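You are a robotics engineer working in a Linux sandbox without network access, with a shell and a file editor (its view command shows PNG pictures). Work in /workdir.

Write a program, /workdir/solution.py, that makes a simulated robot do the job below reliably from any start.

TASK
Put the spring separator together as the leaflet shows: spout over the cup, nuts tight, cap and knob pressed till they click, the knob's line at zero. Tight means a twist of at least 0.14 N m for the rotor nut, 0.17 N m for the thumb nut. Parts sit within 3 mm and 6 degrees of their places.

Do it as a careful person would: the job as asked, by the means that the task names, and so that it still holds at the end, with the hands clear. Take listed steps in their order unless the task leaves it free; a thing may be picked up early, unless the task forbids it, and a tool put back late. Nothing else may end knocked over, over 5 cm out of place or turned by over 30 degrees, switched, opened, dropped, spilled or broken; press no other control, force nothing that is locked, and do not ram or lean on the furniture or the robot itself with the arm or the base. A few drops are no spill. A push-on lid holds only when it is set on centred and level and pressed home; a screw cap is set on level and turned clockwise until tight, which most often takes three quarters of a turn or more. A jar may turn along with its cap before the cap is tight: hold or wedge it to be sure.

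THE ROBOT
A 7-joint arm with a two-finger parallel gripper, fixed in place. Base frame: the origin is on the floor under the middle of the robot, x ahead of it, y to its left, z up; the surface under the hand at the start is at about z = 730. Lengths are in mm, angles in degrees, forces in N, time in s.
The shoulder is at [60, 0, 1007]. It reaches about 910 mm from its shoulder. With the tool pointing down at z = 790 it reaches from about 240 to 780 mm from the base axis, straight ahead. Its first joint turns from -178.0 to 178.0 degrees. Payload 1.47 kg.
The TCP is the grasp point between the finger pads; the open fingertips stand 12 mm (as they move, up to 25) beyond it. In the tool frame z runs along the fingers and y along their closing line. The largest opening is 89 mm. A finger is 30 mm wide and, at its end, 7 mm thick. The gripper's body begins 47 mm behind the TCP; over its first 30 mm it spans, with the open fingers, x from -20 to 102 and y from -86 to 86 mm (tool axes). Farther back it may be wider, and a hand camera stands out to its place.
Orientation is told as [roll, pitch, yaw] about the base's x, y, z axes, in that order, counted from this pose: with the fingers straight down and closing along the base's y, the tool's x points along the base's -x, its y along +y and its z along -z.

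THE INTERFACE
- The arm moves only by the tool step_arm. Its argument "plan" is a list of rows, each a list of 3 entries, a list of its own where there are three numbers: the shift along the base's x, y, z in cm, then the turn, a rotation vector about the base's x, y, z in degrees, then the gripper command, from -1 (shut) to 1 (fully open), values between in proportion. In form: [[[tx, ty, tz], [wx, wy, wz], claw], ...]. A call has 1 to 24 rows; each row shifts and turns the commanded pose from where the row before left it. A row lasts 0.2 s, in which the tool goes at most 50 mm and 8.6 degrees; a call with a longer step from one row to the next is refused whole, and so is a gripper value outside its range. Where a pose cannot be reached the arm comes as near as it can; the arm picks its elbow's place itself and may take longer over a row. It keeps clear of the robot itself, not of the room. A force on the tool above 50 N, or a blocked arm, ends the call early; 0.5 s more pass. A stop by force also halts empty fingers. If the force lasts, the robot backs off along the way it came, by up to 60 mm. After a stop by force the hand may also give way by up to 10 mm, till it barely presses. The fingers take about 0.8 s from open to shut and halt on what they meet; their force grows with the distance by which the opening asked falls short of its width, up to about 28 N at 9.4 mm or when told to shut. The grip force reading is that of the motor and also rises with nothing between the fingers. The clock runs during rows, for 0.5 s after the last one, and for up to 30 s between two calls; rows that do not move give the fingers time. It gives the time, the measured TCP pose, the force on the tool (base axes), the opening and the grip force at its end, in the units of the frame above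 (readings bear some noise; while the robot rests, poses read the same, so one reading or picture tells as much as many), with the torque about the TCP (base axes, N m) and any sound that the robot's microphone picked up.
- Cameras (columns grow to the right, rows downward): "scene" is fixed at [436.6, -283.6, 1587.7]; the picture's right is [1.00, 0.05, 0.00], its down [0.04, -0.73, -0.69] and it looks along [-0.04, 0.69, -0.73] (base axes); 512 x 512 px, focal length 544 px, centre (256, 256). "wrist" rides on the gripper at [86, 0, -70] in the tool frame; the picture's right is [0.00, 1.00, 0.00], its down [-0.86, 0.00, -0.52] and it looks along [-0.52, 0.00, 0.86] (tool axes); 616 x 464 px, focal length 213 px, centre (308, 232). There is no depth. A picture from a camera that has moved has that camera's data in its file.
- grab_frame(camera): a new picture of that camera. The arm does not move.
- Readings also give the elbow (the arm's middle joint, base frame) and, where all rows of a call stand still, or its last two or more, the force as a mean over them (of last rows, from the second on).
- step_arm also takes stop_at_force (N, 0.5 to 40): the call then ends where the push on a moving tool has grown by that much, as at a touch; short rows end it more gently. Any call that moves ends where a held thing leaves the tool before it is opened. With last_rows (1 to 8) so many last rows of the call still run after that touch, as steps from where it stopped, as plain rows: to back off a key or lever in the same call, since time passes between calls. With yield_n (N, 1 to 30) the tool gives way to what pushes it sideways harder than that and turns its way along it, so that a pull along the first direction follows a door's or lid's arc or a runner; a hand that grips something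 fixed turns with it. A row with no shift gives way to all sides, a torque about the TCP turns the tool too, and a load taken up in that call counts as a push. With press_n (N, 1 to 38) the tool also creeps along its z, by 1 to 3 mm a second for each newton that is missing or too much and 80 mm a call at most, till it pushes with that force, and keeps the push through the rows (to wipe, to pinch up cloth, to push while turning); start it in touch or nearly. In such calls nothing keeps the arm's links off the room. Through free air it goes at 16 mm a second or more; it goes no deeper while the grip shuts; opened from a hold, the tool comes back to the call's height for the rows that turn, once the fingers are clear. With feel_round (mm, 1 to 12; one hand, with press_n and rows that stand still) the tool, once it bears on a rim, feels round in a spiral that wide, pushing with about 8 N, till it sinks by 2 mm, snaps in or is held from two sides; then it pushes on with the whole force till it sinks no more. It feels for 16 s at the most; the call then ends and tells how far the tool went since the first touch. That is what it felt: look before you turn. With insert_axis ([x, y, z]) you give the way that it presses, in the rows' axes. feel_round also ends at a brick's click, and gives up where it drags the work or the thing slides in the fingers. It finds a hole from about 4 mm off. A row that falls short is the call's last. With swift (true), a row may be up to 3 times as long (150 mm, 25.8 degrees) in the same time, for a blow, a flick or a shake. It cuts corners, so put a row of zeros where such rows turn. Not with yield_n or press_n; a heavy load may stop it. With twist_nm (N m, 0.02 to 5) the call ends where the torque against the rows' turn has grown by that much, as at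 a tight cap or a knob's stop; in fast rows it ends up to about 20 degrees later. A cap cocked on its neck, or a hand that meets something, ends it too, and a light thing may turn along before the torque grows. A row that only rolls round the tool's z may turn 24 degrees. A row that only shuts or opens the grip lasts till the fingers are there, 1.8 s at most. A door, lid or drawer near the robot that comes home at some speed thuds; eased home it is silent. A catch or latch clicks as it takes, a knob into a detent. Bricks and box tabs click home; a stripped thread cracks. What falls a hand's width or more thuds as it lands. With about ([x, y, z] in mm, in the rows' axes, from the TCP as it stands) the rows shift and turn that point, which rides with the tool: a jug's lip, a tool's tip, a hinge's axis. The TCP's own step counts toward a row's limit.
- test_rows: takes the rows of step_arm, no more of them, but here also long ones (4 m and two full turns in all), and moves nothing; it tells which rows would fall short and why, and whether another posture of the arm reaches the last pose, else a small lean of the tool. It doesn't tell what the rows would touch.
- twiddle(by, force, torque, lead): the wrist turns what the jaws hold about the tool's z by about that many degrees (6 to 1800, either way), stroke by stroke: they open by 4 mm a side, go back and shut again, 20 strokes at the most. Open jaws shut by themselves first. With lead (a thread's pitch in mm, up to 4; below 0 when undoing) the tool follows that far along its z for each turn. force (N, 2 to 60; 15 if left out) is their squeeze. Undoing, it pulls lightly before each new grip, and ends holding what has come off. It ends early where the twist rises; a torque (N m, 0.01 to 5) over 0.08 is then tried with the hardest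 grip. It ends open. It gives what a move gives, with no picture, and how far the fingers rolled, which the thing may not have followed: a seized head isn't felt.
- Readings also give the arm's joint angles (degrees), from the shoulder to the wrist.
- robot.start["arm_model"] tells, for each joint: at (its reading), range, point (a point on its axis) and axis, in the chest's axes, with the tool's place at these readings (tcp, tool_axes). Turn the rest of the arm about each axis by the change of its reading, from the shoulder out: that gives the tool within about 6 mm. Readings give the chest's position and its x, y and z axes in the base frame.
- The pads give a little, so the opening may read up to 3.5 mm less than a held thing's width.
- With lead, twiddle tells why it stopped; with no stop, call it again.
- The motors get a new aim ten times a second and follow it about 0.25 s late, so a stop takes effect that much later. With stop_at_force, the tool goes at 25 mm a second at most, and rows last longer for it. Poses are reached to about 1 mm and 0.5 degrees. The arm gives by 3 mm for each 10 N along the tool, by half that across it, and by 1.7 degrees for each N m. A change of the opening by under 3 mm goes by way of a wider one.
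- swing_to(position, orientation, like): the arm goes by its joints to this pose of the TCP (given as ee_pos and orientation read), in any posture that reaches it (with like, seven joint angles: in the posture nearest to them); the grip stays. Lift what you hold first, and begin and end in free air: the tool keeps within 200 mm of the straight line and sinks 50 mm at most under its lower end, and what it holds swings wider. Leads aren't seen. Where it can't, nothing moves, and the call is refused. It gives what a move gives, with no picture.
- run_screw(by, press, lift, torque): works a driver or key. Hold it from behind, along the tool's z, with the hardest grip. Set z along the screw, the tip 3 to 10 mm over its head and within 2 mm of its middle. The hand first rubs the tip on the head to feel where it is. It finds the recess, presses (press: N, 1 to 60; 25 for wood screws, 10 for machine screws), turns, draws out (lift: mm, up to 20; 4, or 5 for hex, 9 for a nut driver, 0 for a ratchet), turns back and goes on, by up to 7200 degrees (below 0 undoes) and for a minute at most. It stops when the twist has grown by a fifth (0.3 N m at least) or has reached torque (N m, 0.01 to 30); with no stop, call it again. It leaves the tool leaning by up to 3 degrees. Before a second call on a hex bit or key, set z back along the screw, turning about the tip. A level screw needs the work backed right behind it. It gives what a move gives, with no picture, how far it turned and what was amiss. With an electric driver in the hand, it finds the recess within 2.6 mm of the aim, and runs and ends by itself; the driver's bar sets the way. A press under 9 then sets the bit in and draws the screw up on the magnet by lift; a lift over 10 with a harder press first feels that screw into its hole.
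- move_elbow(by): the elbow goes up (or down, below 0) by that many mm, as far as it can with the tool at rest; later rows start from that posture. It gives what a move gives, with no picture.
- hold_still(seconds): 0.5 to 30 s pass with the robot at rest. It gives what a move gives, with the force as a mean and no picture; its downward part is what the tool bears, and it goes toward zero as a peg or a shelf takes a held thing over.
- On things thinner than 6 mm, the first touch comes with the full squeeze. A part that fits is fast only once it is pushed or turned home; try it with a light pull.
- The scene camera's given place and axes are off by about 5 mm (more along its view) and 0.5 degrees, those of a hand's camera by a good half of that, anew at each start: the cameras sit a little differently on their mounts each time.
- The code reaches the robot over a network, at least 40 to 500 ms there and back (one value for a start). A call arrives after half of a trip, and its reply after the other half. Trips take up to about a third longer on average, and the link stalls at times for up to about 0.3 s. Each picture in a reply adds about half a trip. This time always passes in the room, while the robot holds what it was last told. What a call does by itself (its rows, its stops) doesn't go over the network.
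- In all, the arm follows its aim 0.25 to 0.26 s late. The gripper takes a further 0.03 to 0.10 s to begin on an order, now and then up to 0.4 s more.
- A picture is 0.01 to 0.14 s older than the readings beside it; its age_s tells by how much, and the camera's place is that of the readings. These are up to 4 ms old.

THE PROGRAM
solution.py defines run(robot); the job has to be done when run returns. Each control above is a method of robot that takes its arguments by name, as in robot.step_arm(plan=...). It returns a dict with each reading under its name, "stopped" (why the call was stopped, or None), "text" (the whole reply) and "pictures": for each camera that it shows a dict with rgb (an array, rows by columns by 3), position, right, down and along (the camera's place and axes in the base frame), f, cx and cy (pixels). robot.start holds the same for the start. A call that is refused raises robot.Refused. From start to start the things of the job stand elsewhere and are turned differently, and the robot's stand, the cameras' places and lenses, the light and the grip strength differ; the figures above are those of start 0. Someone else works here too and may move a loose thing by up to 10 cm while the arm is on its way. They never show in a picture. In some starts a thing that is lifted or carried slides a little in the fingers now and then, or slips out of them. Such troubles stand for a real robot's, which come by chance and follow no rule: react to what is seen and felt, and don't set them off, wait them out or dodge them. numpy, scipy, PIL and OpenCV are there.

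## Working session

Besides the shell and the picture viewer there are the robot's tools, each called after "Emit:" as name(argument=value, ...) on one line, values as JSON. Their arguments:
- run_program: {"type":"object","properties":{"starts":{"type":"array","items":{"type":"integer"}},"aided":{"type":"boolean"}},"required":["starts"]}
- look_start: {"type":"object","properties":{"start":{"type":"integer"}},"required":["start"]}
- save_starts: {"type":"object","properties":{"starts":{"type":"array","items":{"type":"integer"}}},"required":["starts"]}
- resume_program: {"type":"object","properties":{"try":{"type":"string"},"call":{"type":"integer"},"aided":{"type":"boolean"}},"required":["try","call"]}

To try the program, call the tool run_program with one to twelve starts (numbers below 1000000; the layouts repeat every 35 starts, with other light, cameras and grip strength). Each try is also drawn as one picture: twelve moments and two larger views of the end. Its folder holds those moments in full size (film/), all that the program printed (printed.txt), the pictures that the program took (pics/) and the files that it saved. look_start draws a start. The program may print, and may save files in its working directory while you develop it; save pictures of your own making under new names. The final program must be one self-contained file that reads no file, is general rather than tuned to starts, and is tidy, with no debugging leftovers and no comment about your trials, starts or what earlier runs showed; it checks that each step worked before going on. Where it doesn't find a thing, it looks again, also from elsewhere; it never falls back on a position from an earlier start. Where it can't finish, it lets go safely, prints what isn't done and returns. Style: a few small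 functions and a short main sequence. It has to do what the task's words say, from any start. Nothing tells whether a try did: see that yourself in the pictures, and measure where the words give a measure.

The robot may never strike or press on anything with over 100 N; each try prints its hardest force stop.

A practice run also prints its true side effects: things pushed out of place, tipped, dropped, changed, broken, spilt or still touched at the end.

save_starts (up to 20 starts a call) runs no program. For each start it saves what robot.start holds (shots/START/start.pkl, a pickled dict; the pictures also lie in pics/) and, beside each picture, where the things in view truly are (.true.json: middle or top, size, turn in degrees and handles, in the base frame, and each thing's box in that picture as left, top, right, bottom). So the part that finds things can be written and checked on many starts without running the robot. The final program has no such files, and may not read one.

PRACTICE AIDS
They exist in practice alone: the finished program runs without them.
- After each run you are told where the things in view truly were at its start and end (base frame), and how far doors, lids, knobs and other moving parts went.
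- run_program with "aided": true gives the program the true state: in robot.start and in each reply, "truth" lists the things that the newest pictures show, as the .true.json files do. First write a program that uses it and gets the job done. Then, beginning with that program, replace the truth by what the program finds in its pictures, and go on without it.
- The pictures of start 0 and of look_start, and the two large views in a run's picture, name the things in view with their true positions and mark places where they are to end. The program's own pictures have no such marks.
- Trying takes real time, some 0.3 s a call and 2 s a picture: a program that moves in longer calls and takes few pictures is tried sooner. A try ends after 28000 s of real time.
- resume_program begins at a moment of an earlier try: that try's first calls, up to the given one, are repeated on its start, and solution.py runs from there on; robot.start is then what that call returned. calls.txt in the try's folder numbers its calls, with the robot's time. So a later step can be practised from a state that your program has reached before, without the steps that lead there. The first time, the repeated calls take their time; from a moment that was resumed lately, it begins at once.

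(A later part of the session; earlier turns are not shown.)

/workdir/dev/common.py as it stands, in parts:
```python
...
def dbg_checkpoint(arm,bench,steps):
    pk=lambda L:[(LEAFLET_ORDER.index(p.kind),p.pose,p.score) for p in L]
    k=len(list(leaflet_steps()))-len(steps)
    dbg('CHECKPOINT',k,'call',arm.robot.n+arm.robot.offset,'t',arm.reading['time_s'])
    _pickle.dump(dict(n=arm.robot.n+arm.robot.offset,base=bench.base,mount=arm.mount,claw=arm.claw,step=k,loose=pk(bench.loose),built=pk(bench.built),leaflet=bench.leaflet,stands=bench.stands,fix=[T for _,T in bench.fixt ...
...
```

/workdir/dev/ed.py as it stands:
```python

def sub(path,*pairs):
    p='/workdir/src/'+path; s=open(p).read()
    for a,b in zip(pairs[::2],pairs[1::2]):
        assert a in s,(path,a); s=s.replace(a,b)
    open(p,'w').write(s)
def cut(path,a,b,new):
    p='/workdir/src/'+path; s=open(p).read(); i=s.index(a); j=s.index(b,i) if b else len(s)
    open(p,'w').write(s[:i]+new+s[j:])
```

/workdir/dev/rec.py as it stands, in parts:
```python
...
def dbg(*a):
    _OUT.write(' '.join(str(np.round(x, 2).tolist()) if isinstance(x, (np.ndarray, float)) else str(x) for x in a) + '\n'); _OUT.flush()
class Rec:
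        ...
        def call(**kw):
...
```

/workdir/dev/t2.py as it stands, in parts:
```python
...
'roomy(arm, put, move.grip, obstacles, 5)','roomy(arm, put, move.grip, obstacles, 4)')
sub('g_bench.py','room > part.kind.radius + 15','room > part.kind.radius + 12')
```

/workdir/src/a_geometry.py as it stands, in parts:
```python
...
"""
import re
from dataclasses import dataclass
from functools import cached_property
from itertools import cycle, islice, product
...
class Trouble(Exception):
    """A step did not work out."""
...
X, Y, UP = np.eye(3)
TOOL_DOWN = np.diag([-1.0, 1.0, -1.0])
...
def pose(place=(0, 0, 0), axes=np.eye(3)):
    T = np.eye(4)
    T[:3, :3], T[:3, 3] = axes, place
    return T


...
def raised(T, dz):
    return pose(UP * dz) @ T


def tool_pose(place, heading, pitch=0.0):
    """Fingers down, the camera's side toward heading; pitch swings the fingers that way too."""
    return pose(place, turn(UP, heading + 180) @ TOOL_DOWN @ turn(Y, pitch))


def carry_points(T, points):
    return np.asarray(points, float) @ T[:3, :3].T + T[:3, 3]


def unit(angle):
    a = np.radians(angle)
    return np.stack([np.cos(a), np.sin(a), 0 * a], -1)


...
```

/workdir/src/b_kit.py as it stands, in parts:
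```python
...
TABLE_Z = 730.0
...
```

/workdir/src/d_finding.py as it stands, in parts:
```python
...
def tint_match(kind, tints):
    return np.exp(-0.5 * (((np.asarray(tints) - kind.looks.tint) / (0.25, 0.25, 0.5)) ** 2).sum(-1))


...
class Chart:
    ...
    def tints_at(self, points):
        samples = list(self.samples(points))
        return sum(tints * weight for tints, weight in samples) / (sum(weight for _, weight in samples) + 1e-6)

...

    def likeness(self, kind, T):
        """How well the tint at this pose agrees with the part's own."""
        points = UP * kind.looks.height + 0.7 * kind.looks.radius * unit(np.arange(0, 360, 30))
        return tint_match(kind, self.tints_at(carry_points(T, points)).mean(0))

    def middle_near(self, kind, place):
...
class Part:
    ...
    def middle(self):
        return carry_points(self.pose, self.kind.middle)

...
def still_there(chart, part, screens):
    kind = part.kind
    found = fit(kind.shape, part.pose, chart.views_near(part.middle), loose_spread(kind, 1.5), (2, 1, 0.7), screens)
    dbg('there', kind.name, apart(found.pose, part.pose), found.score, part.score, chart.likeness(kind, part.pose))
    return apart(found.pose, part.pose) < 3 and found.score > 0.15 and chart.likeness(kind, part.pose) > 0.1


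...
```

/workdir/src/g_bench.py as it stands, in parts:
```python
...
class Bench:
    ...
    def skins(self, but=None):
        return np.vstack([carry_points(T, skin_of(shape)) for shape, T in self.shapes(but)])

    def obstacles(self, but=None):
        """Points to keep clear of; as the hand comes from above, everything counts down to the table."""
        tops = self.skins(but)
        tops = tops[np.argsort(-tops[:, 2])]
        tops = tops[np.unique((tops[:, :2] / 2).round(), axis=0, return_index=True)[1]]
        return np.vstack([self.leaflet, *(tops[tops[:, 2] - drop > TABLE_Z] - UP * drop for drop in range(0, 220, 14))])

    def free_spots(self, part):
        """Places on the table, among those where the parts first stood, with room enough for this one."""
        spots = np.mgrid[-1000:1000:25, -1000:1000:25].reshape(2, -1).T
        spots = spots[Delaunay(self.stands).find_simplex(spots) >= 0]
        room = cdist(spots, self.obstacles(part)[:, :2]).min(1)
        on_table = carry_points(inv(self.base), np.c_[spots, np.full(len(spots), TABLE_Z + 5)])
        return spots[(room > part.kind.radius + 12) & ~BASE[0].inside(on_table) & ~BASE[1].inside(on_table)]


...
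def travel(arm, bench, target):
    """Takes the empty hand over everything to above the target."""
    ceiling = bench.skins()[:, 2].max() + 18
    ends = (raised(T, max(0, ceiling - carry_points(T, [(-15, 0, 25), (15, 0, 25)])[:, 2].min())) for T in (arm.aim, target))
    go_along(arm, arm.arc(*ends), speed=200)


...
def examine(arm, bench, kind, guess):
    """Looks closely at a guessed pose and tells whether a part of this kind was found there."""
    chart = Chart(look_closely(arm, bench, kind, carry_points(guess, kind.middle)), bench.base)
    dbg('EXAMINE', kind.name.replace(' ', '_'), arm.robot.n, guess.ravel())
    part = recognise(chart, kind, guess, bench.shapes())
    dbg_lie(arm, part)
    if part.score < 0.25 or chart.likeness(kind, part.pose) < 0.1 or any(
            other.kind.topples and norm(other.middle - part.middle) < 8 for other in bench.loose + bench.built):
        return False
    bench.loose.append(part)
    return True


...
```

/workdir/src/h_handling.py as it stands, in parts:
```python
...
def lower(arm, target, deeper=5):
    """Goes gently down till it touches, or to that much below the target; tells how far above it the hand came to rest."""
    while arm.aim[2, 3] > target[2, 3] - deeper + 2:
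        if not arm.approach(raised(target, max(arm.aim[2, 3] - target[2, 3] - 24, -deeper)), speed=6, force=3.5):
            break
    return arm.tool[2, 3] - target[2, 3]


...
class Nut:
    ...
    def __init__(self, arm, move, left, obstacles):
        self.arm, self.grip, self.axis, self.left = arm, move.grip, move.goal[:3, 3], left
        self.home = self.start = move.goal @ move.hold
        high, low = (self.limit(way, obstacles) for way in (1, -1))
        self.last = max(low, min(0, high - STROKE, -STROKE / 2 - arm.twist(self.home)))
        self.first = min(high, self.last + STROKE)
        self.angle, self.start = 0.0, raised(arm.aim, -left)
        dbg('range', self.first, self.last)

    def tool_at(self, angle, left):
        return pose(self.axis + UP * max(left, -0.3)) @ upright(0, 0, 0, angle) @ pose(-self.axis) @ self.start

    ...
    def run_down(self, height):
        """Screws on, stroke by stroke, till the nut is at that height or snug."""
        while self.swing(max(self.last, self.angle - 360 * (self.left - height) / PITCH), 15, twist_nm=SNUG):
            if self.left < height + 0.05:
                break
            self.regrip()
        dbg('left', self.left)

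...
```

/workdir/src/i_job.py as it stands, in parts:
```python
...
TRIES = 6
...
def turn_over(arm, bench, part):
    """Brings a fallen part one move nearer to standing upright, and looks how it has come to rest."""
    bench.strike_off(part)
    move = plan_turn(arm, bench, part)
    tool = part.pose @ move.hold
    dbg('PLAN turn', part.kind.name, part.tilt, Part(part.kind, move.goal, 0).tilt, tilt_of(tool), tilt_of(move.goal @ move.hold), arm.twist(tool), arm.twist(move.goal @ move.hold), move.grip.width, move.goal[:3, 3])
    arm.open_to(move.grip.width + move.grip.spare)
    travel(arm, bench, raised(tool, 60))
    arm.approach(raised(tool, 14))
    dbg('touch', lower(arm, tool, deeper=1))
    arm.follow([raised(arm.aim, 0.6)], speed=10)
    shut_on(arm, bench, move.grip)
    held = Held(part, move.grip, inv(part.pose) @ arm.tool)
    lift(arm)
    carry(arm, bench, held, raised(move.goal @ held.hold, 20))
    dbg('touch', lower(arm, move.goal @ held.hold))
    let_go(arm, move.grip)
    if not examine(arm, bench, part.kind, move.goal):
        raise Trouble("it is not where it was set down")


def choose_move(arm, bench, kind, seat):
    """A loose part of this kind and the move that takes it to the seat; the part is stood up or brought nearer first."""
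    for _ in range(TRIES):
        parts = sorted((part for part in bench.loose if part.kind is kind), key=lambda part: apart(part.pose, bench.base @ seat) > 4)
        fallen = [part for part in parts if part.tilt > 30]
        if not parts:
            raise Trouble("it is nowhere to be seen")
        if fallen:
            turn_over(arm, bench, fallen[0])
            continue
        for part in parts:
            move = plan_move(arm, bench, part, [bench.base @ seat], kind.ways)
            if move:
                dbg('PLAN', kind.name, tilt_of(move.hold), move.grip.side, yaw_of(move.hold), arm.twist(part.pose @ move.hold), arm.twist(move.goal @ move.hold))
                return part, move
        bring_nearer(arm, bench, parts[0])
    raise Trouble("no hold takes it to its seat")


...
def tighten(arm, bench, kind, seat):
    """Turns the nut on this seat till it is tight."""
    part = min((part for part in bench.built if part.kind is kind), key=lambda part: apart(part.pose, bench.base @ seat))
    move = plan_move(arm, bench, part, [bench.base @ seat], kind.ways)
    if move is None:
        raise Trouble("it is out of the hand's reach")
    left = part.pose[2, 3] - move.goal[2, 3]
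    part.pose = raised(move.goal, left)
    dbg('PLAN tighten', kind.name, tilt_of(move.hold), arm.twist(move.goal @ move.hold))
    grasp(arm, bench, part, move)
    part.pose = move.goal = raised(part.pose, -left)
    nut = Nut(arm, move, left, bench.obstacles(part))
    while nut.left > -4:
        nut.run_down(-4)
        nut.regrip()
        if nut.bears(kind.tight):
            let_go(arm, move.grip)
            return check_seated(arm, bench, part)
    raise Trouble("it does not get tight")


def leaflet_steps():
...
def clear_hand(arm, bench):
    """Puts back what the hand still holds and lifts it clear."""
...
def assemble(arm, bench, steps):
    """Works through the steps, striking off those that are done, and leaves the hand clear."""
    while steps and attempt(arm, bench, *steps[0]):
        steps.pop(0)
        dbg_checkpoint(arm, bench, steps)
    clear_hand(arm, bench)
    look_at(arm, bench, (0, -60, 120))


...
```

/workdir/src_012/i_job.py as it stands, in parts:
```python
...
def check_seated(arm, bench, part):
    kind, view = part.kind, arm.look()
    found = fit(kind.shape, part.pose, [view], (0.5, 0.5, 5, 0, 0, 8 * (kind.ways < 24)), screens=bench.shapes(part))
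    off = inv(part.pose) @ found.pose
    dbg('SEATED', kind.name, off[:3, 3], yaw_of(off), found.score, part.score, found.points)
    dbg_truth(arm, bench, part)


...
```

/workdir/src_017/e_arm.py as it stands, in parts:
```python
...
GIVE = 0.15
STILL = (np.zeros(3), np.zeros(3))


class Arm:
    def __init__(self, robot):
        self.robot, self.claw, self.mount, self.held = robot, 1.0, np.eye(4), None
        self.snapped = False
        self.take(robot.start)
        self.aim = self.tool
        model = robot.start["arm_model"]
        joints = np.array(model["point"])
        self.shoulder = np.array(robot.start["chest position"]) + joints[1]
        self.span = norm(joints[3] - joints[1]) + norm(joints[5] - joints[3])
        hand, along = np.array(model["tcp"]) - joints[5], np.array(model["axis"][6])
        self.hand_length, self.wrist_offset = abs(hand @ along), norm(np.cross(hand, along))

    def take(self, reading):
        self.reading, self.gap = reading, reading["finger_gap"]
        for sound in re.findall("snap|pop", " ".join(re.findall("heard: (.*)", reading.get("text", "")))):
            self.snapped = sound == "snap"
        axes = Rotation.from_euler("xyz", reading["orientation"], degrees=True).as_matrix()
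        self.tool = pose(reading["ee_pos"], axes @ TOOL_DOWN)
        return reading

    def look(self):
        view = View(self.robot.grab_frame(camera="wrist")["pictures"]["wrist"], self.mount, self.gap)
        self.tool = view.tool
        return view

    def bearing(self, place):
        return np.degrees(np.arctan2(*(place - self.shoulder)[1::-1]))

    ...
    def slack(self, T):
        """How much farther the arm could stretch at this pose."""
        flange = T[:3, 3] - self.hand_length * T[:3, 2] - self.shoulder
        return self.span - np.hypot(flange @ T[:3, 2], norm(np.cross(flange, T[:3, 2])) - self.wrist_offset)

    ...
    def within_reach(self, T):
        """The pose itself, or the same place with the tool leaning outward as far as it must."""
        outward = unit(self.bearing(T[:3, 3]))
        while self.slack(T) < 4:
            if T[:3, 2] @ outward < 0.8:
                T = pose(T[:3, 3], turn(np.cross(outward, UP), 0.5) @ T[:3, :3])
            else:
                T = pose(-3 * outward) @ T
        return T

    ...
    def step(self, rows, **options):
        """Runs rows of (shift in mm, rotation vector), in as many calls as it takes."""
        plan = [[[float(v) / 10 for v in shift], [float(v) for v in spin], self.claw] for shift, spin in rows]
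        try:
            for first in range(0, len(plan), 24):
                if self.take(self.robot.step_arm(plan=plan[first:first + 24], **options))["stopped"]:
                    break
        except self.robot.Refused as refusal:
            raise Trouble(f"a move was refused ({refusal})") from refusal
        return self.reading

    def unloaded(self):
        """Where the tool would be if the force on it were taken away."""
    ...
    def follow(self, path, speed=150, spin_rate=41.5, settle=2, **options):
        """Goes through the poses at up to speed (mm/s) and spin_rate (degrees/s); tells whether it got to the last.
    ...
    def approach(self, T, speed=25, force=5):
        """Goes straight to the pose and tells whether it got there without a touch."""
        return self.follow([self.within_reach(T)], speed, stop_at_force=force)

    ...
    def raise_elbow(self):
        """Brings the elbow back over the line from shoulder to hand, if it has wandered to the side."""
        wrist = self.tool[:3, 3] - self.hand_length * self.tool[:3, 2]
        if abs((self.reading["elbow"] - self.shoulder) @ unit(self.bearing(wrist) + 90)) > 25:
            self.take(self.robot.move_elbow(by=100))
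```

```bash
cd /workdir; cp -r src src_018; cat > dev/p1.py <<'E'
from ed import *
sub('a_geometry.py','import re\n','import re\nfrom contextlib import suppress\n')
sub('e_arm.py',
'STILL = (np.zeros(3), np.zeros(3))\n','STILL = (np.zeros(3), np.zeros(3))\nPATIENCE = 3600\n',
'''        self.snapped = False
''','''        self.snapped, self.deadline = False, robot.start["time_s"] + PATIENCE
''',
'''    def look(self):
''','''    def call(self, control, **arguments):
        if self.reading["time_s"] > self.deadline:
            raise Trouble("the time is up")
        try:
            return self.take(control(**arguments))
        except self.robot.Refused as refusal:
            raise Trouble(f"a move was refused ({refusal})") from refusal

    def look(self):
''',
'''        while self.slack(T) < 4:
            if T''','''        for _ in range(400):
            if self.slack(T) > 4:
                break
            if T''',
'''        try:
            for first in range(0, len(plan), 24):
                if self.take(self.robot.step_arm(plan=plan[first:first + 24], **options))["stopped"]:
                    break
        except self.robot.Refused as refusal:
            raise Trouble(f"a move was refused ({refusal})") from refusal
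        return self.reading
''','''        for first in range(0, len(plan), 24):
            if self.call(self.robot.step_arm, plan=plan[first:first + 24], **options)["stopped"]:
                break
            if "out of reach" in self.reading["text"]:
                self.aim = self.tool
                raise Trouble("the arm fell short")
        return self.reading
''',
'''            self.take(self.robot.move_elbow(by=100))
''','''            self.call(self.robot.move_elbow, by=100)

    def straighten(self, height):
        """If shoulder or wrist have flipped over, rises to that height and swings back into the plain posture."""
        _, _, upper_arm, _, forearm, wrist, _ = self.reading["joint angles"]
        if abs(upper_arm) < 70 and abs(forearm) < 80 and wrist > 0:
            return
        place = np.r_[self.aim[:2, 3], max(height, self.aim[2, 3])]
        with suppress(Trouble):
            self.follow([self.within_reach(pose(place, self.aim[:3, :3]))], speed=100)
        T = self.within_reach(tool_pose(place, self.bearing(place)))
        angles = Rotation.from_matrix(T[:3, :3] @ TOOL_DOWN).as_euler("xyz", degrees=True)
        with suppress(Trouble):
            self.call(self.robot.swing_to, position=T[:3, 3].tolist(), orientation=angles.tolist(),
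                      like=[float(self.bearing(place)), 10, 0, 110, 0, 65, 0])
        self.aim = self.tool
''')
sub('g_bench.py',
'''    ceiling = bench.skins()[:, 2].max() + 18
''','''    ceiling = bench.skins()[:, 2].max() + 18
    arm.straighten(ceiling + 90)
''',
'''    if part.score < 0.25 or chart.likeness(kind, part.pose) < 0.1 or any(
            other.kind.topples and norm(other.middle - part.middle) < 8 for other in bench.loose + bench.built):
        return False
''','''    if part.score < (0.33 if kind.topples else 0.2) or chart.likeness(part) < 0.1 or not bench.has_room_for(part):
        return False
''',
'''    def free_spots(self, part):''','''    def has_room_for(self, part):
        """Whether the part could be where it seems to be: borne by something, and not in another's place."""
        things = self.obstacles()
        beneath = things[norm(things[:, :2] - part.middle[:2], axis=1) < 45]
        return part.foot < beneath[:, 2].max(initial=TABLE_Z + 4) + 3 and not any(
            other.kind.topples and norm(other.middle - part.middle) < 8 for other in self.loose + self.built)

    def free_spots(self, part):''')
sub('d_finding.py',
'''    def likeness(self, kind, T):
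        """How well the tint at this pose agrees with the part's own."""
        points = UP * kind.looks.height + 0.7 * kind.looks.radius * unit(np.arange(0, 360, 30))
        return tint_match(kind, self.tints_at(carry_points(T, points)).mean(0))
''','''    def likeness(self, part):
        """How well the tint at the part's place agrees with its own."""
        kind = part.kind
        points = UP * kind.looks.height + 0.7 * kind.looks.radius * unit(np.arange(0, 360, 30))
        if part.tilt > 30:
            points = (kind.skin + kind.middle) / 2
        return tint_match(kind, self.tints_at(carry_points(part.pose, points)).mean(0))
''',
'found.score, part.score, chart.likeness(kind, part.pose))','found.score, part.score, chart.likeness(part))',
'found.score > 0.15 and chart.likeness(kind, part.pose) > 0.1','found.score > 0.15 and chart.likeness(part) > 0.1',
'part.score, chart.likeness(kind, part.pose))\n    return part','part.score, chart.likeness(part))\n    return part')
sub('h_handling.py',
'''    while arm.aim[2, 3] > target[2, 3] - deeper + 2:
        if not arm.approach(raised(target, max(arm.aim[2, 3] - target[2, 3] - 24, -deeper)), speed=6, force=3.5):
            break
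''','''    for height in [*np.arange(arm.aim[2, 3] - target[2, 3] - 24, 2 - deeper, -24), -deeper]:
        if not arm.approach(raised(target, height), speed=6, force=3.5):
            break
''',
'''        dbg('range', self.first, self.last)
''','''        dbg('range', self.first, self.last)
        if self.first - self.last < 20:
            raise Trouble("the hand has no room to turn it")
''')
sub('i_job.py',
'''    while nut.left > -4:
        nut.run_down(-4)
''','''    for _ in range(TRIES):
        nut.run_down(-4)
''',
'''    dbg('touch', lower(arm, tool, deeper=1))
''','''    lower(arm, tool, deeper=1)
''',
'''    dbg('touch', lower(arm, move.goal @ held.hold))
''','''    lower(arm, move.goal @ held.hold)
''',
'''        dbg_checkpoint(arm, bench, steps)
    clear_hand(arm, bench)
''','''        dbg_checkpoint(arm, bench, steps)
    arm.deadline = arm.reading["time_s"] + 200
    clear_hand(arm, bench)
''')
E
dev/py p1.py; grep -n "likeness" src/*.py | cut -c1-140; grep -h "swing_to" runs/00[5-9]*/calls.txt | head -3; grep -n "swing_to" dev/*.py | head -5
```

```text
src/d_finding.py:89:    def likeness(self, part):
src/d_finding.py:183:    dbg('there', kind.name, apart(found.pose, part.pose), found.score, part.score, chart.likeness(part))
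src/d_finding.py:184:    return apart(found.pose, part.pose) < 3 and found.score > 0.15 and chart.likeness(part) > 0.1
src/d_finding.py:228:    dbg('RECOGNISED', kind.name, part.middle, part.tilt, part.foot - TABLE_Z, part.score, chart.likeness(part))
src/g_bench.py:144:    if part.score < (0.33 if kind.topples else 0.2) or chart.likeness(part) < 0.1 or not bench.has_room_for(part):
1 2.9 s swing_to
9 14.2 s swing_to
17 27.8 s swing_to
dev/core0.py:53:        s.r=s.robot.swing_to(position=list(T[:3,3]),orientation=list(Rot.from_matrix(T[:3,:3]@FLIP).as_euler('xyz',degrees=True)),like=list(q))
dev/p1.py:53:            self.call(self.robot.swing_to, position=T[:3, 3].tolist(), orientation=angles.tolist(),
```

```bash
cd /workdir; cat > dev/p1.py <<'E'
from ed import *
sub('i_job.py',
'''    for _ in range(TRIES):
        nut.run_down(-4)
''','''    for _ in range(10):
        nut.run_down(-4)
''',
'''            return check_seated(arm, bench, part)
    raise''','''            return check_seated(arm, bench, part)
        if nut.left < -3.9:
            break
    raise''')
E
dev/py p1.py; printf 'PATIENCE=2300\nrun=recorded(run)\n' > dev/full.py; dev/build.sh full; python3 -m pyflakes solution.py 2>&1 | head; dev/py -c "
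from lib import *
print('ok')"
```

```text
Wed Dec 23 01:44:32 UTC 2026
python3.13: No module named pyflakes
ok
```

Emit:
run_program(starts=[45,47,48,49,50,51,52,53,54,55,56,57])

```text
start 45: the program ran to its end; ended at 1307 s after 683 calls; force stops 0; side effects: none; picture: runs/019_start45/film.png
truly, at the start (base frame, mm): spacer ring middle [248.0, 499.0, 735.0], turned -33.0 degrees; rotor middle [405.0, 369.0, 743.0], turned 33.0 degrees; rotor paddle middle [493.0, 238.0, 749.0], turned 63.0 degrees; rotor paddle middle [521.0, 224.0, 749.0], turned 63.0 degrees; rotor paddle middle [550.0, 209.0, 749.0], turned 63.0 degrees; rotor paddle middle [578.0, 195.0, 749.0], turned 63.0 degrees; liner ring middle [196.0, 627.0, 750.0], turned -30.0 degrees; catch cup middle [575.0, 345.0, 750.0], turned -39.0 degrees; separator drum middle [402.0, 679.0, 774.0], turned -96.0 degrees; drum lid middle [789.0, 401.0, 744.0], turned -39.0 degrees; hopper middle [722.0, 284.0, 756.0], turned 0.0 degrees; rotor nut middle [311.0, 523.0, 741.0], turned -159.0 degrees; thumb nut middle [618.0, 400.0, 738.0], turned 154.0 degrees; thumb nut middle [645.0, 327.0, 738.0], turned 98.0 degrees; hopper cap middle [604.0, 268.0, 742.0], turned -41.0 degrees; speed knob middle [630.0, 128.0, 738.0], turned 23.0 degrees
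truly, at the end (base frame, mm): rotor middle [545.0, 523.0, 806.0], turned -44.0 degrees; liner ring middle [543.0, 523.0, 800.0], turned -105.0 degrees; catch cup middle [472.0, 451.0, 766.0], turned -11.0 degrees; separator drum middle [528.0, 507.0, 824.0], turned -45.0 degrees; drum lid middle [545.0, 523.0, 877.0], turned -45.0 degrees; hopper middle [545.0, 522.0, 904.0], turned 14.0 degrees; thumb nut middle [496.0, 571.0, 882.0], turned 139.0 degrees; thumb nut middle [592.0, 475.0, 882.0], turned 139.0 degrees; hopper cap middle [545.0, 522.0, 937.0], turned -27.0 degrees; speed knob middle [513.0, 407.0, 755.0], turned -45.0 degrees; separator base middle [519.0, 498.0, 808.0], turned -45.0 degrees; paddle rest middle [535.0, 216.0, 736.0], turned -27.0 degrees
spacer: the arm was stopped on its way (stopped in row 9: the held thing left the tool; the commanded pose is now the measured one)
the separator is together

start 47: the program ran to its end; ended at 1146 s after 621 calls; force stops 0; side effects: none; picture: runs/019_start47/film.png
truly, at the start (base frame, mm): spacer ring middle [451.0, 208.0, 735.0], turned 73.0 degrees; rotor middle [607.0, 351.0, 743.0], turned -69.0 degrees; rotor paddle middle [460.0, 15.0, 749.0], turned 15.0 degrees; rotor paddle middle [469.0, -16.0, 749.0], turned 15.0 degrees; rotor paddle middle [477.0, -47.0, 749.0], turned 15.0 degrees; rotor paddle middle [486.0, -78.0, 749.0], turned 15.0 degrees; liner ring middle [549.0, 490.0, 750.0], turned 155.0 degrees; catch cup middle [491.0, 109.0, 750.0], turned 27.0 degrees; separator drum middle [770.0, 442.0, 774.0], turned -155.0 degrees; drum lid middle [872.0, -99.0, 744.0], turned -177.0 degrees; hopper middle [719.0, -102.0, 756.0], turned -97.0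 degrees; rotor nut middle [451.0, 451.0, 741.0], turned 88.0 degrees; thumb nut middle [627.0, 46.0, 738.0], turned -81.0 degrees; thumb nut middle [747.0, 45.0, 738.0], turned 155.0 degrees; hopper cap middle [594.0, -53.0, 742.0], turned -72.0 degrees; speed knob middle [689.0, -14.0, 738.0], turned 93.0 degrees
truly, at the end (base frame, mm): rotor middle [705.0, 185.0, 806.0], turned -91.0 degrees; rotor paddle middle [706.0, 215.0, 812.0], turned 91.0 degrees; rotor paddle middle [675.0, 185.0, 812.0], turned 0.0 degrees; liner ring middle [704.0, 185.0, 800.0], turned 154.0 degrees; catch cup middle [603.0, 185.0, 766.0], turned 37.0 degrees; separator drum middle [682.0, 185.0, 824.0], turned -91.0 degrees; drum lid middle [705.0, 185.0, 877.0], turned -90.0 degrees; hopper middle [705.0, 185.0, 904.0], turned -67.0 degrees; rotor nut middle [705.0, 185.0, 830.0], turned 118.0 degrees; thumb nut middle [705.0, 253.0, 882.0], turned -99.0 degrees; thumb nut middle [705.0, 117.0, 882.0], turned -177.0 degrees; hopper cap middle [705.0, 185.0, 937.0], turned -57.0 degrees; speed knob middle [601.0, 125.0, 755.0], turned -91.0 degrees; separator base middle [669.0, 185.0, 808.0], turned -90.0 degrees; paddle rest middle [473.0, -34.0, 736.0], turned -75.0 degrees
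liner: the arm was stopped on its way (stopped in row 8: the held thing left the tool; the commanded pose is now the measured one)
the separator is together

start 48: the program ran to its end; ended at 1298 s after 584 calls; force stops 0; side effects: none; picture: runs/019_start48/film.png
truly, at the start (base frame, mm): spacer ring middle [122.0, 452.0, 735.0], turned -59.0 degrees; rotor middle [80.0, 539.0, 743.0], turned -51.0 degrees; rotor paddle middle [295.0, 328.0, 749.0], turned 22.0 degrees; rotor paddle middle [307.0, 298.0, 749.0], turned 22.0 degrees; rotor paddle middle [319.0, 268.0, 749.0], turned 22.0 degrees; rotor paddle middle [331.0, 239.0, 749.0], turned 22.0 degrees; liner ring middle [59.0, 764.0, 750.0], turned -38.0 degrees; catch cup middle [338.0, 401.0, 750.0], turned -107.0 degrees; separator drum middle [226.0, 736.0, 774.0], turned -40.0 degrees; drum lid middle [520.0, 490.0, 744.0], turned -32.0 degrees; hopper middle [466.0, 337.0, 756.0], turned -55.0 degrees; rotor nut middle [153.0, 488.0, 741.0], turned -130.0 degrees; thumb nut middle [412.0, 450.0, 738.0], turned 97.0 degrees; thumb nut middle [399.0, 363.0, 738.0], turned -72.0 degrees; hopper cap middle [425.0, 238.0, 742.0], turned 39.0 degrees; speed knob middle [530.0, 306.0, 738.0], turned -145.0 degrees
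truly, at the end (base frame, mm): rotor middle [332.0, 594.0, 806.0], turned -45.0 degrees; rotor paddle middle [310.0, 616.0, 812.0], turned 135.0 degrees; rotor paddle middle [353.0, 573.0, 812.0], turned 136.0 degrees; rotor paddle middle [353.0, 616.0, 812.0], turned 45.0 degrees; liner ring middle [332.0, 594.0, 800.0], turned -127.0 degrees; catch cup middle [260.0, 522.0, 766.0], turned -107.0 degrees; separator drum middle [317.0, 579.0, 824.0], turned -46.0 degrees; drum lid middle [331.0, 594.0, 877.0], turned -45.0 degrees; hopper middle [331.0, 594.0, 904.0], turned -40.0 degrees; rotor nut middle [332.0, 594.0, 830.0], turned -86.0 degrees; thumb nut middle [284.0, 642.0, 882.0], turned 82.0 degrees; thumb nut middle [380.0, 546.0, 882.0], turned -19.0 degrees; hopper cap middle [331.0, 594.0, 936.0], turned 69.0 degrees; speed knob middle [301.0, 478.0, 755.0], turned -44.0 degrees; separator base middle [306.0, 569.0, 808.0], turned -45.0 degrees; paddle rest middle [312.0, 284.0, 736.0], turned -68.0 degrees
the separator is together

start 49: the program ran to its end; ended at 1220 s after 616 calls; force stops 0; side effects: none; picture: runs/019_start49/film.png
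truly, at the start (base frame, mm): spacer ring middle [165.0, 399.0, 735.0], turned 47.0 degrees; rotor middle [138.0, 562.0, 743.0], turned -33.0 degrees; rotor paddle middle [261.0, 312.0, 749.0], turned 12.0 degrees; rotor paddle middle [267.0, 281.0, 749.0], turned 12.0 degrees; rotor paddle middle [274.0, 250.0, 749.0], turned 12.0 degrees; rotor paddle middle [281.0, 219.0, 749.0], turned 12.0 degrees; liner ring middle [10.0, 635.0, 750.0], turned 31.0 degrees; catch cup middle [368.0, 323.0, 750.0], turned 118.0 degrees; separator drum middle [203.0, 713.0, 774.0], turned 17.0 degrees; drum lid middle [566.0, 391.0, 744.0], turned 66.0 degrees; hopper middle [396.0, 100.0, 756.0], turned 169.0 degrees; rotor nut middle [87.0, 465.0, 741.0], turned -59.0 degrees; thumb nut middle [443.0, 435.0, 738.0], turned -79.0 degrees; thumb nut middle [444.0, 296.0, 738.0], turned 119.0 degrees; hopper cap middle [480.0, 235.0, 742.0], turned 109.0 degrees; speed knob middle [326.0, 178.0, 738.0], turned -71.0 degrees
truly, at the end (base frame, mm): rotor middle [332.0, 523.0, 806.0], turned -45.0 degrees; rotor paddle middle [311.0, 501.0, 812.0], turned 45.0 degrees; liner ring middle [332.0, 522.0, 800.0], turned 17.0 degrees; catch cup middle [260.0, 451.0, 766.0], turned 133.0 degrees; separator drum middle [316.0, 506.0, 824.0], turned -44.0 degrees; drum lid middle [332.0, 523.0, 877.0], turned 136.0 degrees; hopper middle [332.0, 523.0, 904.0], turned -146.0 degrees; thumb nut middle [380.0, 475.0, 882.0], turned -100.0 degrees; thumb nut middle [284.0, 571.0, 882.0], turned 99.0 degrees; hopper cap middle [332.0, 523.0, 936.0], turned 138.0 degrees; speed knob middle [301.0, 407.0, 755.0], turned -45.0 degrees; separator base middle [307.0, 498.0, 808.0], turned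 -45.0 degrees; paddle rest middle [271.0, 265.0, 736.0], turned -78.0 degrees
spacer: it is not where it was
the separator is together

start 50: the program ran to its end; ended at 1110 s after 603 calls; force stops 0; side effects: none; picture: runs/019_start50/film.png
truly, at the start (base frame, mm): spacer ring middle [238.0, 416.0, 735.0], turned 69.0 degrees; rotor middle [280.0, 585.0, 743.0], turned 31.0 degrees; rotor paddle middle [384.0, 255.0, 749.0], turned 46.0 degrees; rotor paddle middle [407.0, 233.0, 749.0], turned 46.0 degrees; rotor paddle middle [430.0, 210.0, 749.0], turned 46.0 degrees; rotor paddle middle [453.0, 188.0, 749.0], turned 46.0 degrees; liner ring middle [172.0, 675.0, 750.0], turned -143.0 degrees; catch cup middle [283.0, 292.0, 750.0], turned -51.0 degrees; separator drum middle [315.0, 755.0, 774.0], turned -120.0 degrees; drum lid middle [655.0, 351.0, 744.0], turned -37.0 degrees; hopper middle [612.0, 237.0, 756.0], turned -45.0 degrees; rotor nut middle [168.0, 483.0, 741.0], turned 12.0 degrees; thumb nut middle [497.0, 356.0, 738.0], turned -52.0 degrees; thumb nut middle [564.0, 281.0, 738.0], turned -17.0 degrees; hopper cap middle [510.0, 218.0, 742.0], turned -42.0 degrees; speed knob middle [563.0, 187.0, 738.0], turned -36.0 degrees
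truly, at the end (base frame, mm): rotor middle [438.0, 488.0, 806.0], turned 44.0 degrees; liner ring middle [437.0, 487.0, 800.0], turned -142.0 degrees; catch cup middle [366.0, 416.0, 766.0], turned -67.0 degrees; separator drum middle [421.0, 472.0, 824.0], turned -44.0 degrees; drum lid middle [437.0, 488.0, 877.0], turned -45.0 degrees; hopper middle [436.0, 488.0, 904.0], turned -30.0 degrees; thumb nut middle [390.0, 536.0, 882.0], turned -65.0 degrees; thumb nut middle [486.0, 440.0, 882.0], turned 49.0 degrees; hopper cap middle [436.0, 488.0, 936.0], turned -29.0 degrees; speed knob middle [407.0, 372.0, 755.0], turned -44.0 degrees; separator base middle [412.0, 462.0, 808.0], turned -45.0 degrees; paddle rest middle [415.0, 225.0, 736.0], turned -43.0 degrees
the separator is together

start 51: the program ran to its end; ended at 1138 s after 592 calls; force stops 0; side effects: none; picture: runs/019_start51/film.png
truly, at the start (base frame, mm): spacer ring middle [406.0, 231.0, 735.0], turned 62.0 degrees; rotor middle [499.0, 353.0, 743.0], turned -86.0 degrees; rotor paddle middle [359.0, 114.0, 749.0], turned 7.0 degrees; rotor paddle middle [363.0, 82.0, 749.0], turned 7.0 degrees; rotor paddle middle [367.0, 51.0, 749.0], turned 7.0 degrees; rotor paddle middle [371.0, 19.0, 749.0], turned 7.0 degrees; liner ring middle [449.0, 487.0, 750.0], turned 95.0 degrees; catch cup middle [439.0, 35.0, 750.0], turned -5.0 degrees; separator drum middle [684.0, 442.0, 774.0], turned -54.0 degrees; drum lid middle [684.0, -65.0, 744.0], turned 89.0 degrees; hopper middle [576.0, -126.0, 756.0], turned -80.0 degrees; rotor nut middle [355.0, 256.0, 741.0], turned 153.0 degrees; thumb nut middle [428.0, 134.0, 738.0], turned -50.0 degrees; thumb nut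 middle [601.0, 49.0, 738.0], turned 115.0 degrees; hopper cap middle [467.0, -50.0, 742.0], turned -148.0 degrees; speed knob middle [451.0, -130.0, 738.0], turned 128.0 degrees
truly, at the end (base frame, mm): rotor middle [605.0, 185.0, 806.0], turned -91.0 degrees; rotor paddle middle [574.0, 185.0, 812.0], turned 0.0 degrees; rotor paddle middle [605.0, 216.0, 812.0], turned 90.0 degrees; liner ring middle [604.0, 185.0, 800.0], turned 80.0 degrees; catch cup middle [503.0, 185.0, 766.0], turned 22.0 degrees; separator drum middle [583.0, 185.0, 824.0], turned -90.0 degrees; drum lid middle [605.0, 186.0, 877.0], turned 90.0 degrees; hopper middle [605.0, 186.0, 904.0], turned -50.0 degrees; thumb nut middle [605.0, 253.0, 882.0], turned -66.0 degrees; thumb nut middle [605.0, 117.0, 882.0], turned 80.0 degrees; hopper cap middle [605.0, 186.0, 936.0], turned -132.0 degrees; speed knob middle [501.0, 125.0, 755.0], turned -90.0 degrees; separator base middle [569.0, 185.0, 808.0], turned -90.0 degrees; paddle rest middle [365.0, 66.0, 736.0], turned -83.0 degrees
the separator is together

start 52: the program ran to its end; ended at 1336 s after 583 calls; force stops 0; side effects: none; picture: runs/019_start52/film.png
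truly, at the start (base frame, mm): spacer ring middle [217.0, 546.0, 735.0], turned -39.0 degrees; rotor middle [280.0, 317.0, 743.0], turned 93.0 degrees; rotor paddle middle [407.0, 168.0, 749.0], turned 40.0 degrees; rotor paddle middle [428.0, 144.0, 749.0], turned 40.0 degrees; rotor paddle middle [449.0, 119.0, 749.0], turned 40.0 degrees; rotor paddle middle [469.0, 95.0, 749.0], turned 40.0 degrees; liner ring middle [84.0, 569.0, 750.0], turned -45.0 degrees; catch cup middle [413.0, 263.0, 750.0], turned -55.0 degrees; separator drum middle [293.0, 706.0, 774.0], turned 107.0 degrees; drum lid middle [692.0, 409.0, 744.0], turned 115.0 degrees; hopper middle [633.0, 244.0, 756.0], turned -47.0 degrees; rotor nut middle [187.0, 409.0, 741.0], turned -113.0 degrees; thumb nut middle [494.0, 330.0, 738.0], turned -18.0 degrees; thumb nut middle [544.0, 388.0, 738.0], turned 110.0 degrees; hopper cap middle [507.0, 194.0, 742.0], turned -42.0 degrees; speed knob middle [552.0, 262.0, 738.0], turned -143.0 degrees
truly, at the end (base frame, mm): catch cup middle [366.0, 416.0, 766.0], turned -41.0 degrees; separator drum middle [423.0, 473.0, 824.0], turned -45.0 degrees; drum lid middle [438.0, 488.0, 877.0], turned 135.0 degrees; hopper middle [437.0, 488.0, 904.0], turned -32.0 degrees; thumb nut middle [486.0, 440.0, 882.0], turned 4.0 degrees; thumb nut middle [390.0, 536.0, 882.0], turned 127.0 degrees; hopper cap middle [437.0, 488.0, 937.0], turned -28.0 degrees; speed knob middle [407.0, 372.0, 755.0], turned -44.0 degrees; separator base middle [413.0, 463.0, 808.0], turned -45.0 degrees; paddle rest middle [439.0, 131.0, 736.0], turned -50.0 degrees
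truly, parts that move: brown mailer right inner wall turns from 90 (shut) to 0 (open) degrees: 0 at the start, 0 to 0 on the way, 0 at the end; brown mailer right wall top turns from 90 (shut) to 0 (open) degrees: 0 at the start, 0 to 0 on the way, 0 at the end
the separator is together

start 53: the program ran to its end; ended at 1424 s after 700 calls; force stops 0; side effects: none; picture: runs/019_start53/film.png
truly, at the start (base frame, mm): spacer ring middle [302.0, 342.0, 735.0], turned 3.0 degrees; rotor middle [264.0, 486.0, 743.0], turned -47.0 degrees; rotor paddle middle [428.0, 142.0, 749.0], turned 65.0 degrees; rotor paddle middle [457.0, 128.0, 749.0], turned 65.0 degrees; rotor paddle middle [486.0, 115.0, 749.0], turned 65.0 degrees; rotor paddle middle [515.0, 102.0, 749.0], turned 65.0 degrees; liner ring middle [143.0, 542.0, 750.0], turned 155.0 degrees; catch cup middle [543.0, 214.0, 750.0], turned -54.0 degrees; separator drum middle [378.0, 632.0, 774.0], turned -24.0 degrees; drum lid middle [679.0, 375.0, 744.0], turned -55.0 degrees; hopper middle [654.0, 195.0, 756.0], turned -32.0 degrees; rotor nut middle [238.0, 402.0, 741.0], turned 75.0 degrees; thumb nut middle [370.0, 298.0, 738.0], turned -78.0 degrees; thumb nut middle [586.0, 288.0, 738.0], turned -143.0 degrees; hopper cap middle [394.0, 218.0, 742.0], turned -17.0 degrees; speed knob middle [585.0, 161.0, 738.0], turned 101.0 degrees
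truly, at the end (base frame, mm): rotor middle [473.0, 453.0, 806.0], turned -45.0 degrees; rotor paddle middle [452.0, 474.0, 812.0], turned 135.0 degrees; liner ring middle [473.0, 452.0, 800.0], turned 155.0 degrees; catch cup middle [401.0, 380.0, 766.0], turned -39.0 degrees; separator drum middle [457.0, 437.0, 824.0], turned -46.0 degrees; drum lid middle [473.0, 453.0, 877.0], turned -45.0 degrees; hopper middle [473.0, 453.0, 904.0], turned -2.0 degrees; rotor nut middle [473.0, 453.0, 830.0], turned 120.0 degrees; thumb nut middle [425.0, 501.0, 882.0], turned -93.0 degrees; thumb nut middle [522.0, 405.0, 882.0], turned -123.0 degrees; hopper cap middle [473.0, 453.0, 937.0], turned -3.0 degrees; speed knob middle [442.0, 337.0, 755.0], turned -46.0 degrees; separator base middle [448.0, 427.0, 808.0], turned -45.0 degrees; paddle rest middle [471.0, 122.0, 736.0], turned -25.0 degrees
paddle: the arm was stopped on its way (stopped in row 21: the held thing left the tool; the commanded pose is now the measured one)
paddle: the arm was stopped on its way (stopped in row 7: the held thing left the tool; the commanded pose is now the measured one)
the separator is together

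start 54: the program ran to its end; ended at 1414 s after 671 calls; force stops 0; side effects: none; picture: runs/019_start54/film.png
truly, at the start (base frame, mm): spacer ring middle [236.0, 299.0, 735.0], turned 71.0 degrees; rotor middle [316.0, 251.0, 743.0], turned -45.0 degrees; rotor paddle middle [463.0, 77.0, 749.0], turned 45.0 degrees; rotor paddle middle [486.0, 55.0, 749.0], turned 45.0 degrees; rotor paddle middle [508.0, 32.0, 749.0], turned 45.0 degrees; rotor paddle middle [531.0, 9.0, 749.0], turned 45.0 degrees; liner ring middle [233.0, 587.0, 750.0], turned -111.0 degrees; catch cup middle [421.0, 133.0, 750.0], turned -161.0 degrees; separator drum middle [437.0, 520.0, 774.0], turned -36.0 degrees; drum lid middle [734.0, 265.0, 744.0], turned -52.0 degrees; hopper middle [698.0, 128.0, 756.0], turned -44.0 degrees; rotor nut middle [188.0, 453.0, 741.0], turned -55.0 degrees; thumb nut middle [510.0, 146.0, 738.0], turned -116.0 degrees; thumb nut middle [624.0, 152.0, 738.0], turned -57.0 degrees; hopper cap middle [570.0, 61.0, 742.0], turned -38.0 degrees; speed knob middle [589.0, -18.0, 738.0], turned 61.0 degrees
truly, at the end (base frame, mm): rotor middle [509.0, 346.0, 806.0], turned -135.0 degrees; rotor paddle middle [488.0, 368.0, 812.0], turned 135.0 degrees; rotor paddle middle [487.0, 325.0, 812.0], turned 45.0 degrees; liner ring middle [508.0, 346.0, 800.0], turned 173.0 degrees; catch cup middle [436.0, 274.0, 766.0], turned -135.0 degrees; separator drum middle [493.0, 331.0, 824.0], turned -43.0 degrees; drum lid middle [508.0, 347.0, 877.0], turned -45.0 degrees; hopper middle [508.0, 346.0, 904.0], turned -14.0 degrees; rotor nut middle [509.0, 347.0, 830.0], turned -75.0 degrees; thumb nut middle [461.0, 395.0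, 882.0], turned -114.0 degrees; thumb nut middle [557.0, 298.0, 882.0], turned -12.0 degrees; hopper cap middle [508.0, 346.0, 936.0], turned 7.0 degrees; speed knob middle [478.0, 231.0, 755.0], turned -45.0 degrees; separator base middle [483.0, 321.0, 808.0], turned -45.0 degrees; paddle rest middle [497.0, 43.0, 736.0], turned -45.0 degrees
spacer: the arm was stopped on its way (stopped in row 11: the held thing left the tool; the commanded pose is now the measured one)
paddle: the arm was stopped on its way (stopped in row 24: the held thing left the tool; the commanded pose is now the measured one)
the separator is together

start 55: the program ran to its end; ended at 1777 s after 795 calls; force stops 0; side effects: none; picture: runs/019_start55/film.png
truly, at the start (base frame, mm): spacer ring middle [73.0, 449.0, 735.0], turned -163.0 degrees; rotor middle [163.0, 381.0, 743.0], turned -54.0 degrees; rotor paddle middle [324.0, 240.0, 749.0], turned 42.0 degrees; rotor paddle middle [346.0, 216.0, 749.0], turned 42.0 degrees; rotor paddle middle [367.0, 193.0, 749.0], turned 42.0 degrees; rotor paddle middle [388.0, 169.0, 749.0], turned 42.0 degrees; liner ring middle [31.0, 768.0, 750.0], turned 53.0 degrees; catch cup middle [337.0, 337.0, 750.0], turned -31.0 degrees; separator drum middle [202.0, 713.0, 774.0], turned -8.0 degrees; drum lid middle [516.0, 414.0, 744.0], turned -40.0 degrees; hopper middle [503.0, 265.0, 756.0], turned -42.0 degrees; rotor nut middle [29.0, 567.0, 741.0], turned 5.0 degrees; thumb nut middle [393.0, 376.0, 738.0], turned -50.0 degrees; thumb nut middle [436.0, 289.0, 738.0], turned 127.0 degrees; hopper cap middle [268.0, 272.0, 742.0], turned -51.0 degrees; speed knob middle [435.0, 199.0, 738.0], turned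 159.0 degrees
truly, at the end (base frame, mm): rotor middle [332.0, 524.0, 806.0], turned -45.0 degrees; liner ring middle [333.0, 523.0, 800.0], turned -19.0 degrees; catch cup middle [260.0, 451.0, 766.0], turned -16.0 degrees; separator drum middle [318.0, 506.0, 824.0], turned -45.0 degrees; drum lid middle [332.0, 523.0, 877.0], turned -45.0 degrees; hopper middle [331.0, 523.0, 904.0], turned -12.0 degrees; thumb nut middle [284.0, 572.0, 882.0], turned -71.0 degrees; thumb nut middle [380.0, 475.0, 882.0], turned -173.0 degrees; hopper cap middle [331.0, 523.0, 937.0], turned -50.0 degrees; speed knob middle [301.0, 407.0, 755.0], turned -45.0 degrees; separator base middle [307.0, 498.0, 808.0], turned -45.0 degrees; paddle rest middle [356.0, 205.0, 736.0], turned -48.0 degrees
paddle: the arm was stopped on its way (stopped in row 16: the held thing left the tool; the commanded pose is now the measured one)
paddle: the arm was stopped on its way (stopped in row 8: the held thing left the tool; the commanded pose is now the measured one)
the separator is together

start 56: the program ran to its end; ended at 1104 s after 602 calls; force stops 0; side effects: none; picture: runs/019_start56/film.png
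truly, at the start (base frame, mm): spacer ring middle [103.0, 454.0, 735.0], turned -131.0 degrees; rotor middle [195.0, 556.0, 743.0], turned -32.0 degrees; rotor paddle middle [367.0, 245.0, 749.0], turned 43.0 degrees; rotor paddle middle [388.0, 222.0, 749.0], turned 43.0 degrees; rotor paddle middle [410.0, 198.0, 749.0], turned 43.0 degrees; rotor paddle middle [432.0, 175.0, 749.0], turned 43.0 degrees; liner ring middle [98.0, 659.0, 750.0], turned 56.0 degrees; catch cup middle [272.0, 352.0, 750.0], turned 129.0 degrees; separator drum middle [234.0, 756.0, 774.0], turned -35.0 degrees; drum lid middle [673.0, 469.0, 744.0], turned 48.0 degrees; hopper middle [633.0, 316.0, 756.0], turned -56.0 degrees; rotor nut middle [118.0, 505.0, 741.0], turned -161.0 degrees; thumb nut middle [422.0, 350.0, 738.0], turned -158.0 degrees; thumb nut middle [544.0, 428.0, 738.0], turned 129.0 degrees; hopper cap middle [451.0, 266.0, 742.0], turned 154.0 degrees; speed knob middle [526.0, 230.0, 738.0], turned 91.0 degrees
truly, at the end (base frame, mm): rotor middle [403.0, 523.0, 806.0], turned -45.0 degrees; rotor paddle middle [382.0, 502.0, 812.0], turned 45.0 degrees; liner ring middle [403.0, 523.0, 800.0], turned 56.0 degrees; catch cup middle [331.0, 451.0, 766.0], turned 129.0 degrees; separator drum middle [388.0, 507.0, 824.0], turned -45.0 degrees; drum lid middle [403.0, 523.0, 877.0], turned 135.0 degrees; hopper middle [403.0, 523.0, 904.0], turned -27.0 degrees; rotor nut middle [403.0, 523.0, 830.0], turned -131.0 degrees; thumb nut middle [451.0, 475.0, 882.0], turned -137.0 degrees; thumb nut middle [355.0, 571.0, 882.0], turned 113.0 degrees; hopper cap middle [403.0, 524.0, 937.0], turned -176.0 degrees; speed knob middle [372.0, 407.0, 755.0], turned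 -46.0 degrees; separator base middle [377.0, 498.0, 808.0], turned -45.0 degrees; paddle rest middle [399.0, 210.0, 736.0], turned -47.0 degrees
the separator is together

start 57: the program ran to its end; ended at 1229 s after 631 calls; force stops 0; side effects: none; picture: runs/019_start57/film.png
truly, at the start (base frame, mm): spacer ring middle [62.0, 608.0, 735.0], turned -167.0 degrees; rotor middle [96.0, 517.0, 743.0], turned -140.0 degrees; rotor paddle middle [267.0, 317.0, 749.0], turned 35.0 degrees; rotor paddle middle [285.0, 291.0, 749.0], turned 35.0 degrees; rotor paddle middle [303.0, 265.0, 749.0], turned 35.0 degrees; rotor paddle middle [322.0, 238.0, 749.0], turned 35.0 degrees; liner ring middle [33.0, 732.0, 750.0], turned 44.0 degrees; catch cup middle [188.0, 441.0, 750.0], turned -22.0 degrees; separator drum middle [195.0, 781.0, 774.0], turned -36.0 degrees; drum lid middle [534.0, 519.0, 744.0], turned -130.0 degrees; hopper middle [392.0, 203.0, 756.0], turned 164.0 degrees; rotor nut middle [10.0, 630.0, 741.0], turned -134.0 degrees; thumb nut middle [424.0, 464.0, 738.0], turned -45.0 degrees; thumb nut middle [353.0, 447.0, 738.0], turned -37.0 degrees; hopper cap middle [338.0, 365.0, 742.0], turned -40.0 degrees; speed knob middle [446.0, 340.0, 738.0], turned 2.0 degrees
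truly, at the end (base frame, mm): rotor middle [332.0, 594.0, 806.0], turned -135.0 degrees; rotor paddle middle [310.0, 573.0, 812.0], turned 45.0 degrees; rotor paddle middle [353.0, 573.0, 812.0], turned -45.0 degrees; liner ring middle [332.0, 594.0, 800.0], turned 15.0 degrees; catch cup middle [260.0, 522.0, 766.0], turned -37.0 degrees; separator drum middle [317.0, 578.0, 824.0], turned -45.0 degrees; drum lid middle [332.0, 594.0, 877.0], turned -45.0 degrees; hopper middle [332.0, 594.0, 904.0], turned -163.0 degrees; thumb nut middle [284.0, 642.0, 882.0], turned -58.0 degrees; thumb nut middle [380.0, 546.0, 882.0], turned 80.0 degrees; hopper cap middle [332.0, 594.0, 936.0], turned -40.0 degrees; speed knob middle [301.0, 478.0, 755.0], turned -44.0 degrees; separator base middle [307.0, 569.0, 808.0], turned -45.0 degrees; paddle rest middle [294.0, 278.0, 736.0], turned -55.0 degrees
lid: the arm was stopped on its way (stopped in row 9: the held thing left the tool; the commanded pose is now the measured one)
the separator is together
```

```bash
cd /workdir; cp -r src src_019; cat > dev/chk.py <<'E'
import sys,re,glob,json,numpy as np
for d in sorted(glob.glob(f'/workdir/runs/{sys.argv[1]}_start*')):
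    L=open(d+'/dbg.txt').read().split('\n')
    seat=[];tw=[];cur=[];tr=[]
    for l in L:
        if l.startswith('SEATED'):
            m=re.match(r'SEATED (.*) (\[.*\]) (\S+) (\S+) (\S+) (\S+) (\S+)',l); o=json.loads(m[2])
            seat.append((m[1],np.linalg.norm(o),abs(float(m[3])),float(m[4]),float(m[5])/float(m[6])))
        if l.startswith('twist'): cur.append(float(l.split()[1]))
        if l.startswith('CHECKPOINT') and cur: tw.append(f'{max(cur):.2f}/{cur[-1]:.2f}({len(cur)})'); cur=[]
    w=max(seat,key=lambda s:s[1]); y=max(seat,key=lambda s:s[2]); t=max(seat,key=lambda s:s[3]); q=min(seat,key=lambda s:s[4])
    print(d[-7:],len(seat),f'off {w[0]} {w[1]:.1f} | yaw {y[0]} {y[2]:.1f} | tilt {t[0]} {t[3]:.1f} | q {q[0]} {q[4]:.2f} | tw',*tw,'| hops',sum(l.startswith('lowered') for l in L),'|',L[-2][:9])
E
dev/py chk.py 019
```

```text
start45 22 off paddle 6.3 | yaw knob 1.9 | tilt cup 2.4 | q paddle 0.00 | tw 0.34/0.34(3) 0.28/0.28(7) 0.20/0.10(9) 0.35/0.27(3) | hops 21 | real 1266
start47 22 off paddle 1.4 | yaw knob 1.4 | tilt cap 1.5 | q paddle 0.00 | tw 0.31/0.20(5) 0.33/0.33(6) 0.31/0.31(11) 0.30/0.17(4) | hops 17 | real 1139
start48 21 off liner 1.6 | yaw drum 0.6 | tilt cap 1.2 | q paddle 0.00 | tw 0.25/0.12(8) 0.31/0.27(4) 0.31/0.20(13) 0.26/0.17(6) | hops 16 | real 1210
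start49 22 off drum 1.3 | yaw drum 1.0 | tilt cap 1.4 | q paddle 0.00 | tw 0.19/0.06(3) 0.33/0.29(6) 0.30/0.10(18) 0.30/0.26(2) | hops 16 | real 1156
start50 22 off paddle 9.2 | yaw rotor 2.3 | tilt cap 1.8 | q paddle 0.00 | tw 0.28/0.15(5) 0.25/0.15(4) 0.32/0.32(11) 0.38/0.38(2) | hops 35 | real 1152
start51 22 off paddle 2.2 | yaw drum 0.5 | tilt cap 1.4 | q paddle 0.00 | tw 0.20/0.06(6) 0.25/0.12(13) 0.27/0.14(21) 0.25/0.16(2) | hops 17 | real 1142
start52 22 off thumb nut 1.7 | yaw lid 0.5 | tilt spacer 1.2 | q paddle 0.00 | tw 0.22/0.09(6) 0.26/0.12(7) 0.33/0.33(17) 0.22/0.09(2) | hops 19 | real 1236
start53 22 off paddle 9.8 | yaw knob 1.9 | tilt cap 1.3 | q paddle 0.00 | tw 0.30/0.30(4) 0.29/0.29(5) 0.32/0.21(18) 0.33/0.22(2) | hops 16 | real 1237
start54 22 off liner 1.6 | yaw drum 1.2 | tilt cap 1.5 | q paddle 0.00 | tw 0.18/0.04(3) 0.32/0.32(7) 0.20/0.05(11) 0.36/0.32(3) | hops 18 | real 1230
start55 23 off thumb nut 3.3 | yaw knob 0.2 | tilt rotor nut 1.8 | q paddle 0.00 | tw 0.25/0.14(2) 0.28/0.28(4) 0.27/0.27(13) 0.26/0.13(3) | hops 21 | real 1401
start56 22 off cup 1.7 | yaw knob 1.6 | tilt cap 0.9 | q paddle 0.00 | tw 0.28/0.17(3) 0.23/0.12(10) 0.27/0.11(13) 0.25/0.03(5) | hops 23 | real 1106
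start57 22 off drum 1.5 | yaw knob 1.0 | tilt cap 1.2 | q paddle 0.00 | tw 0.24/0.11(6) 0.23/-0.03(11) 0.29/0.13(13) 0.22/0.08(4) | hops 16 | real 1207
```

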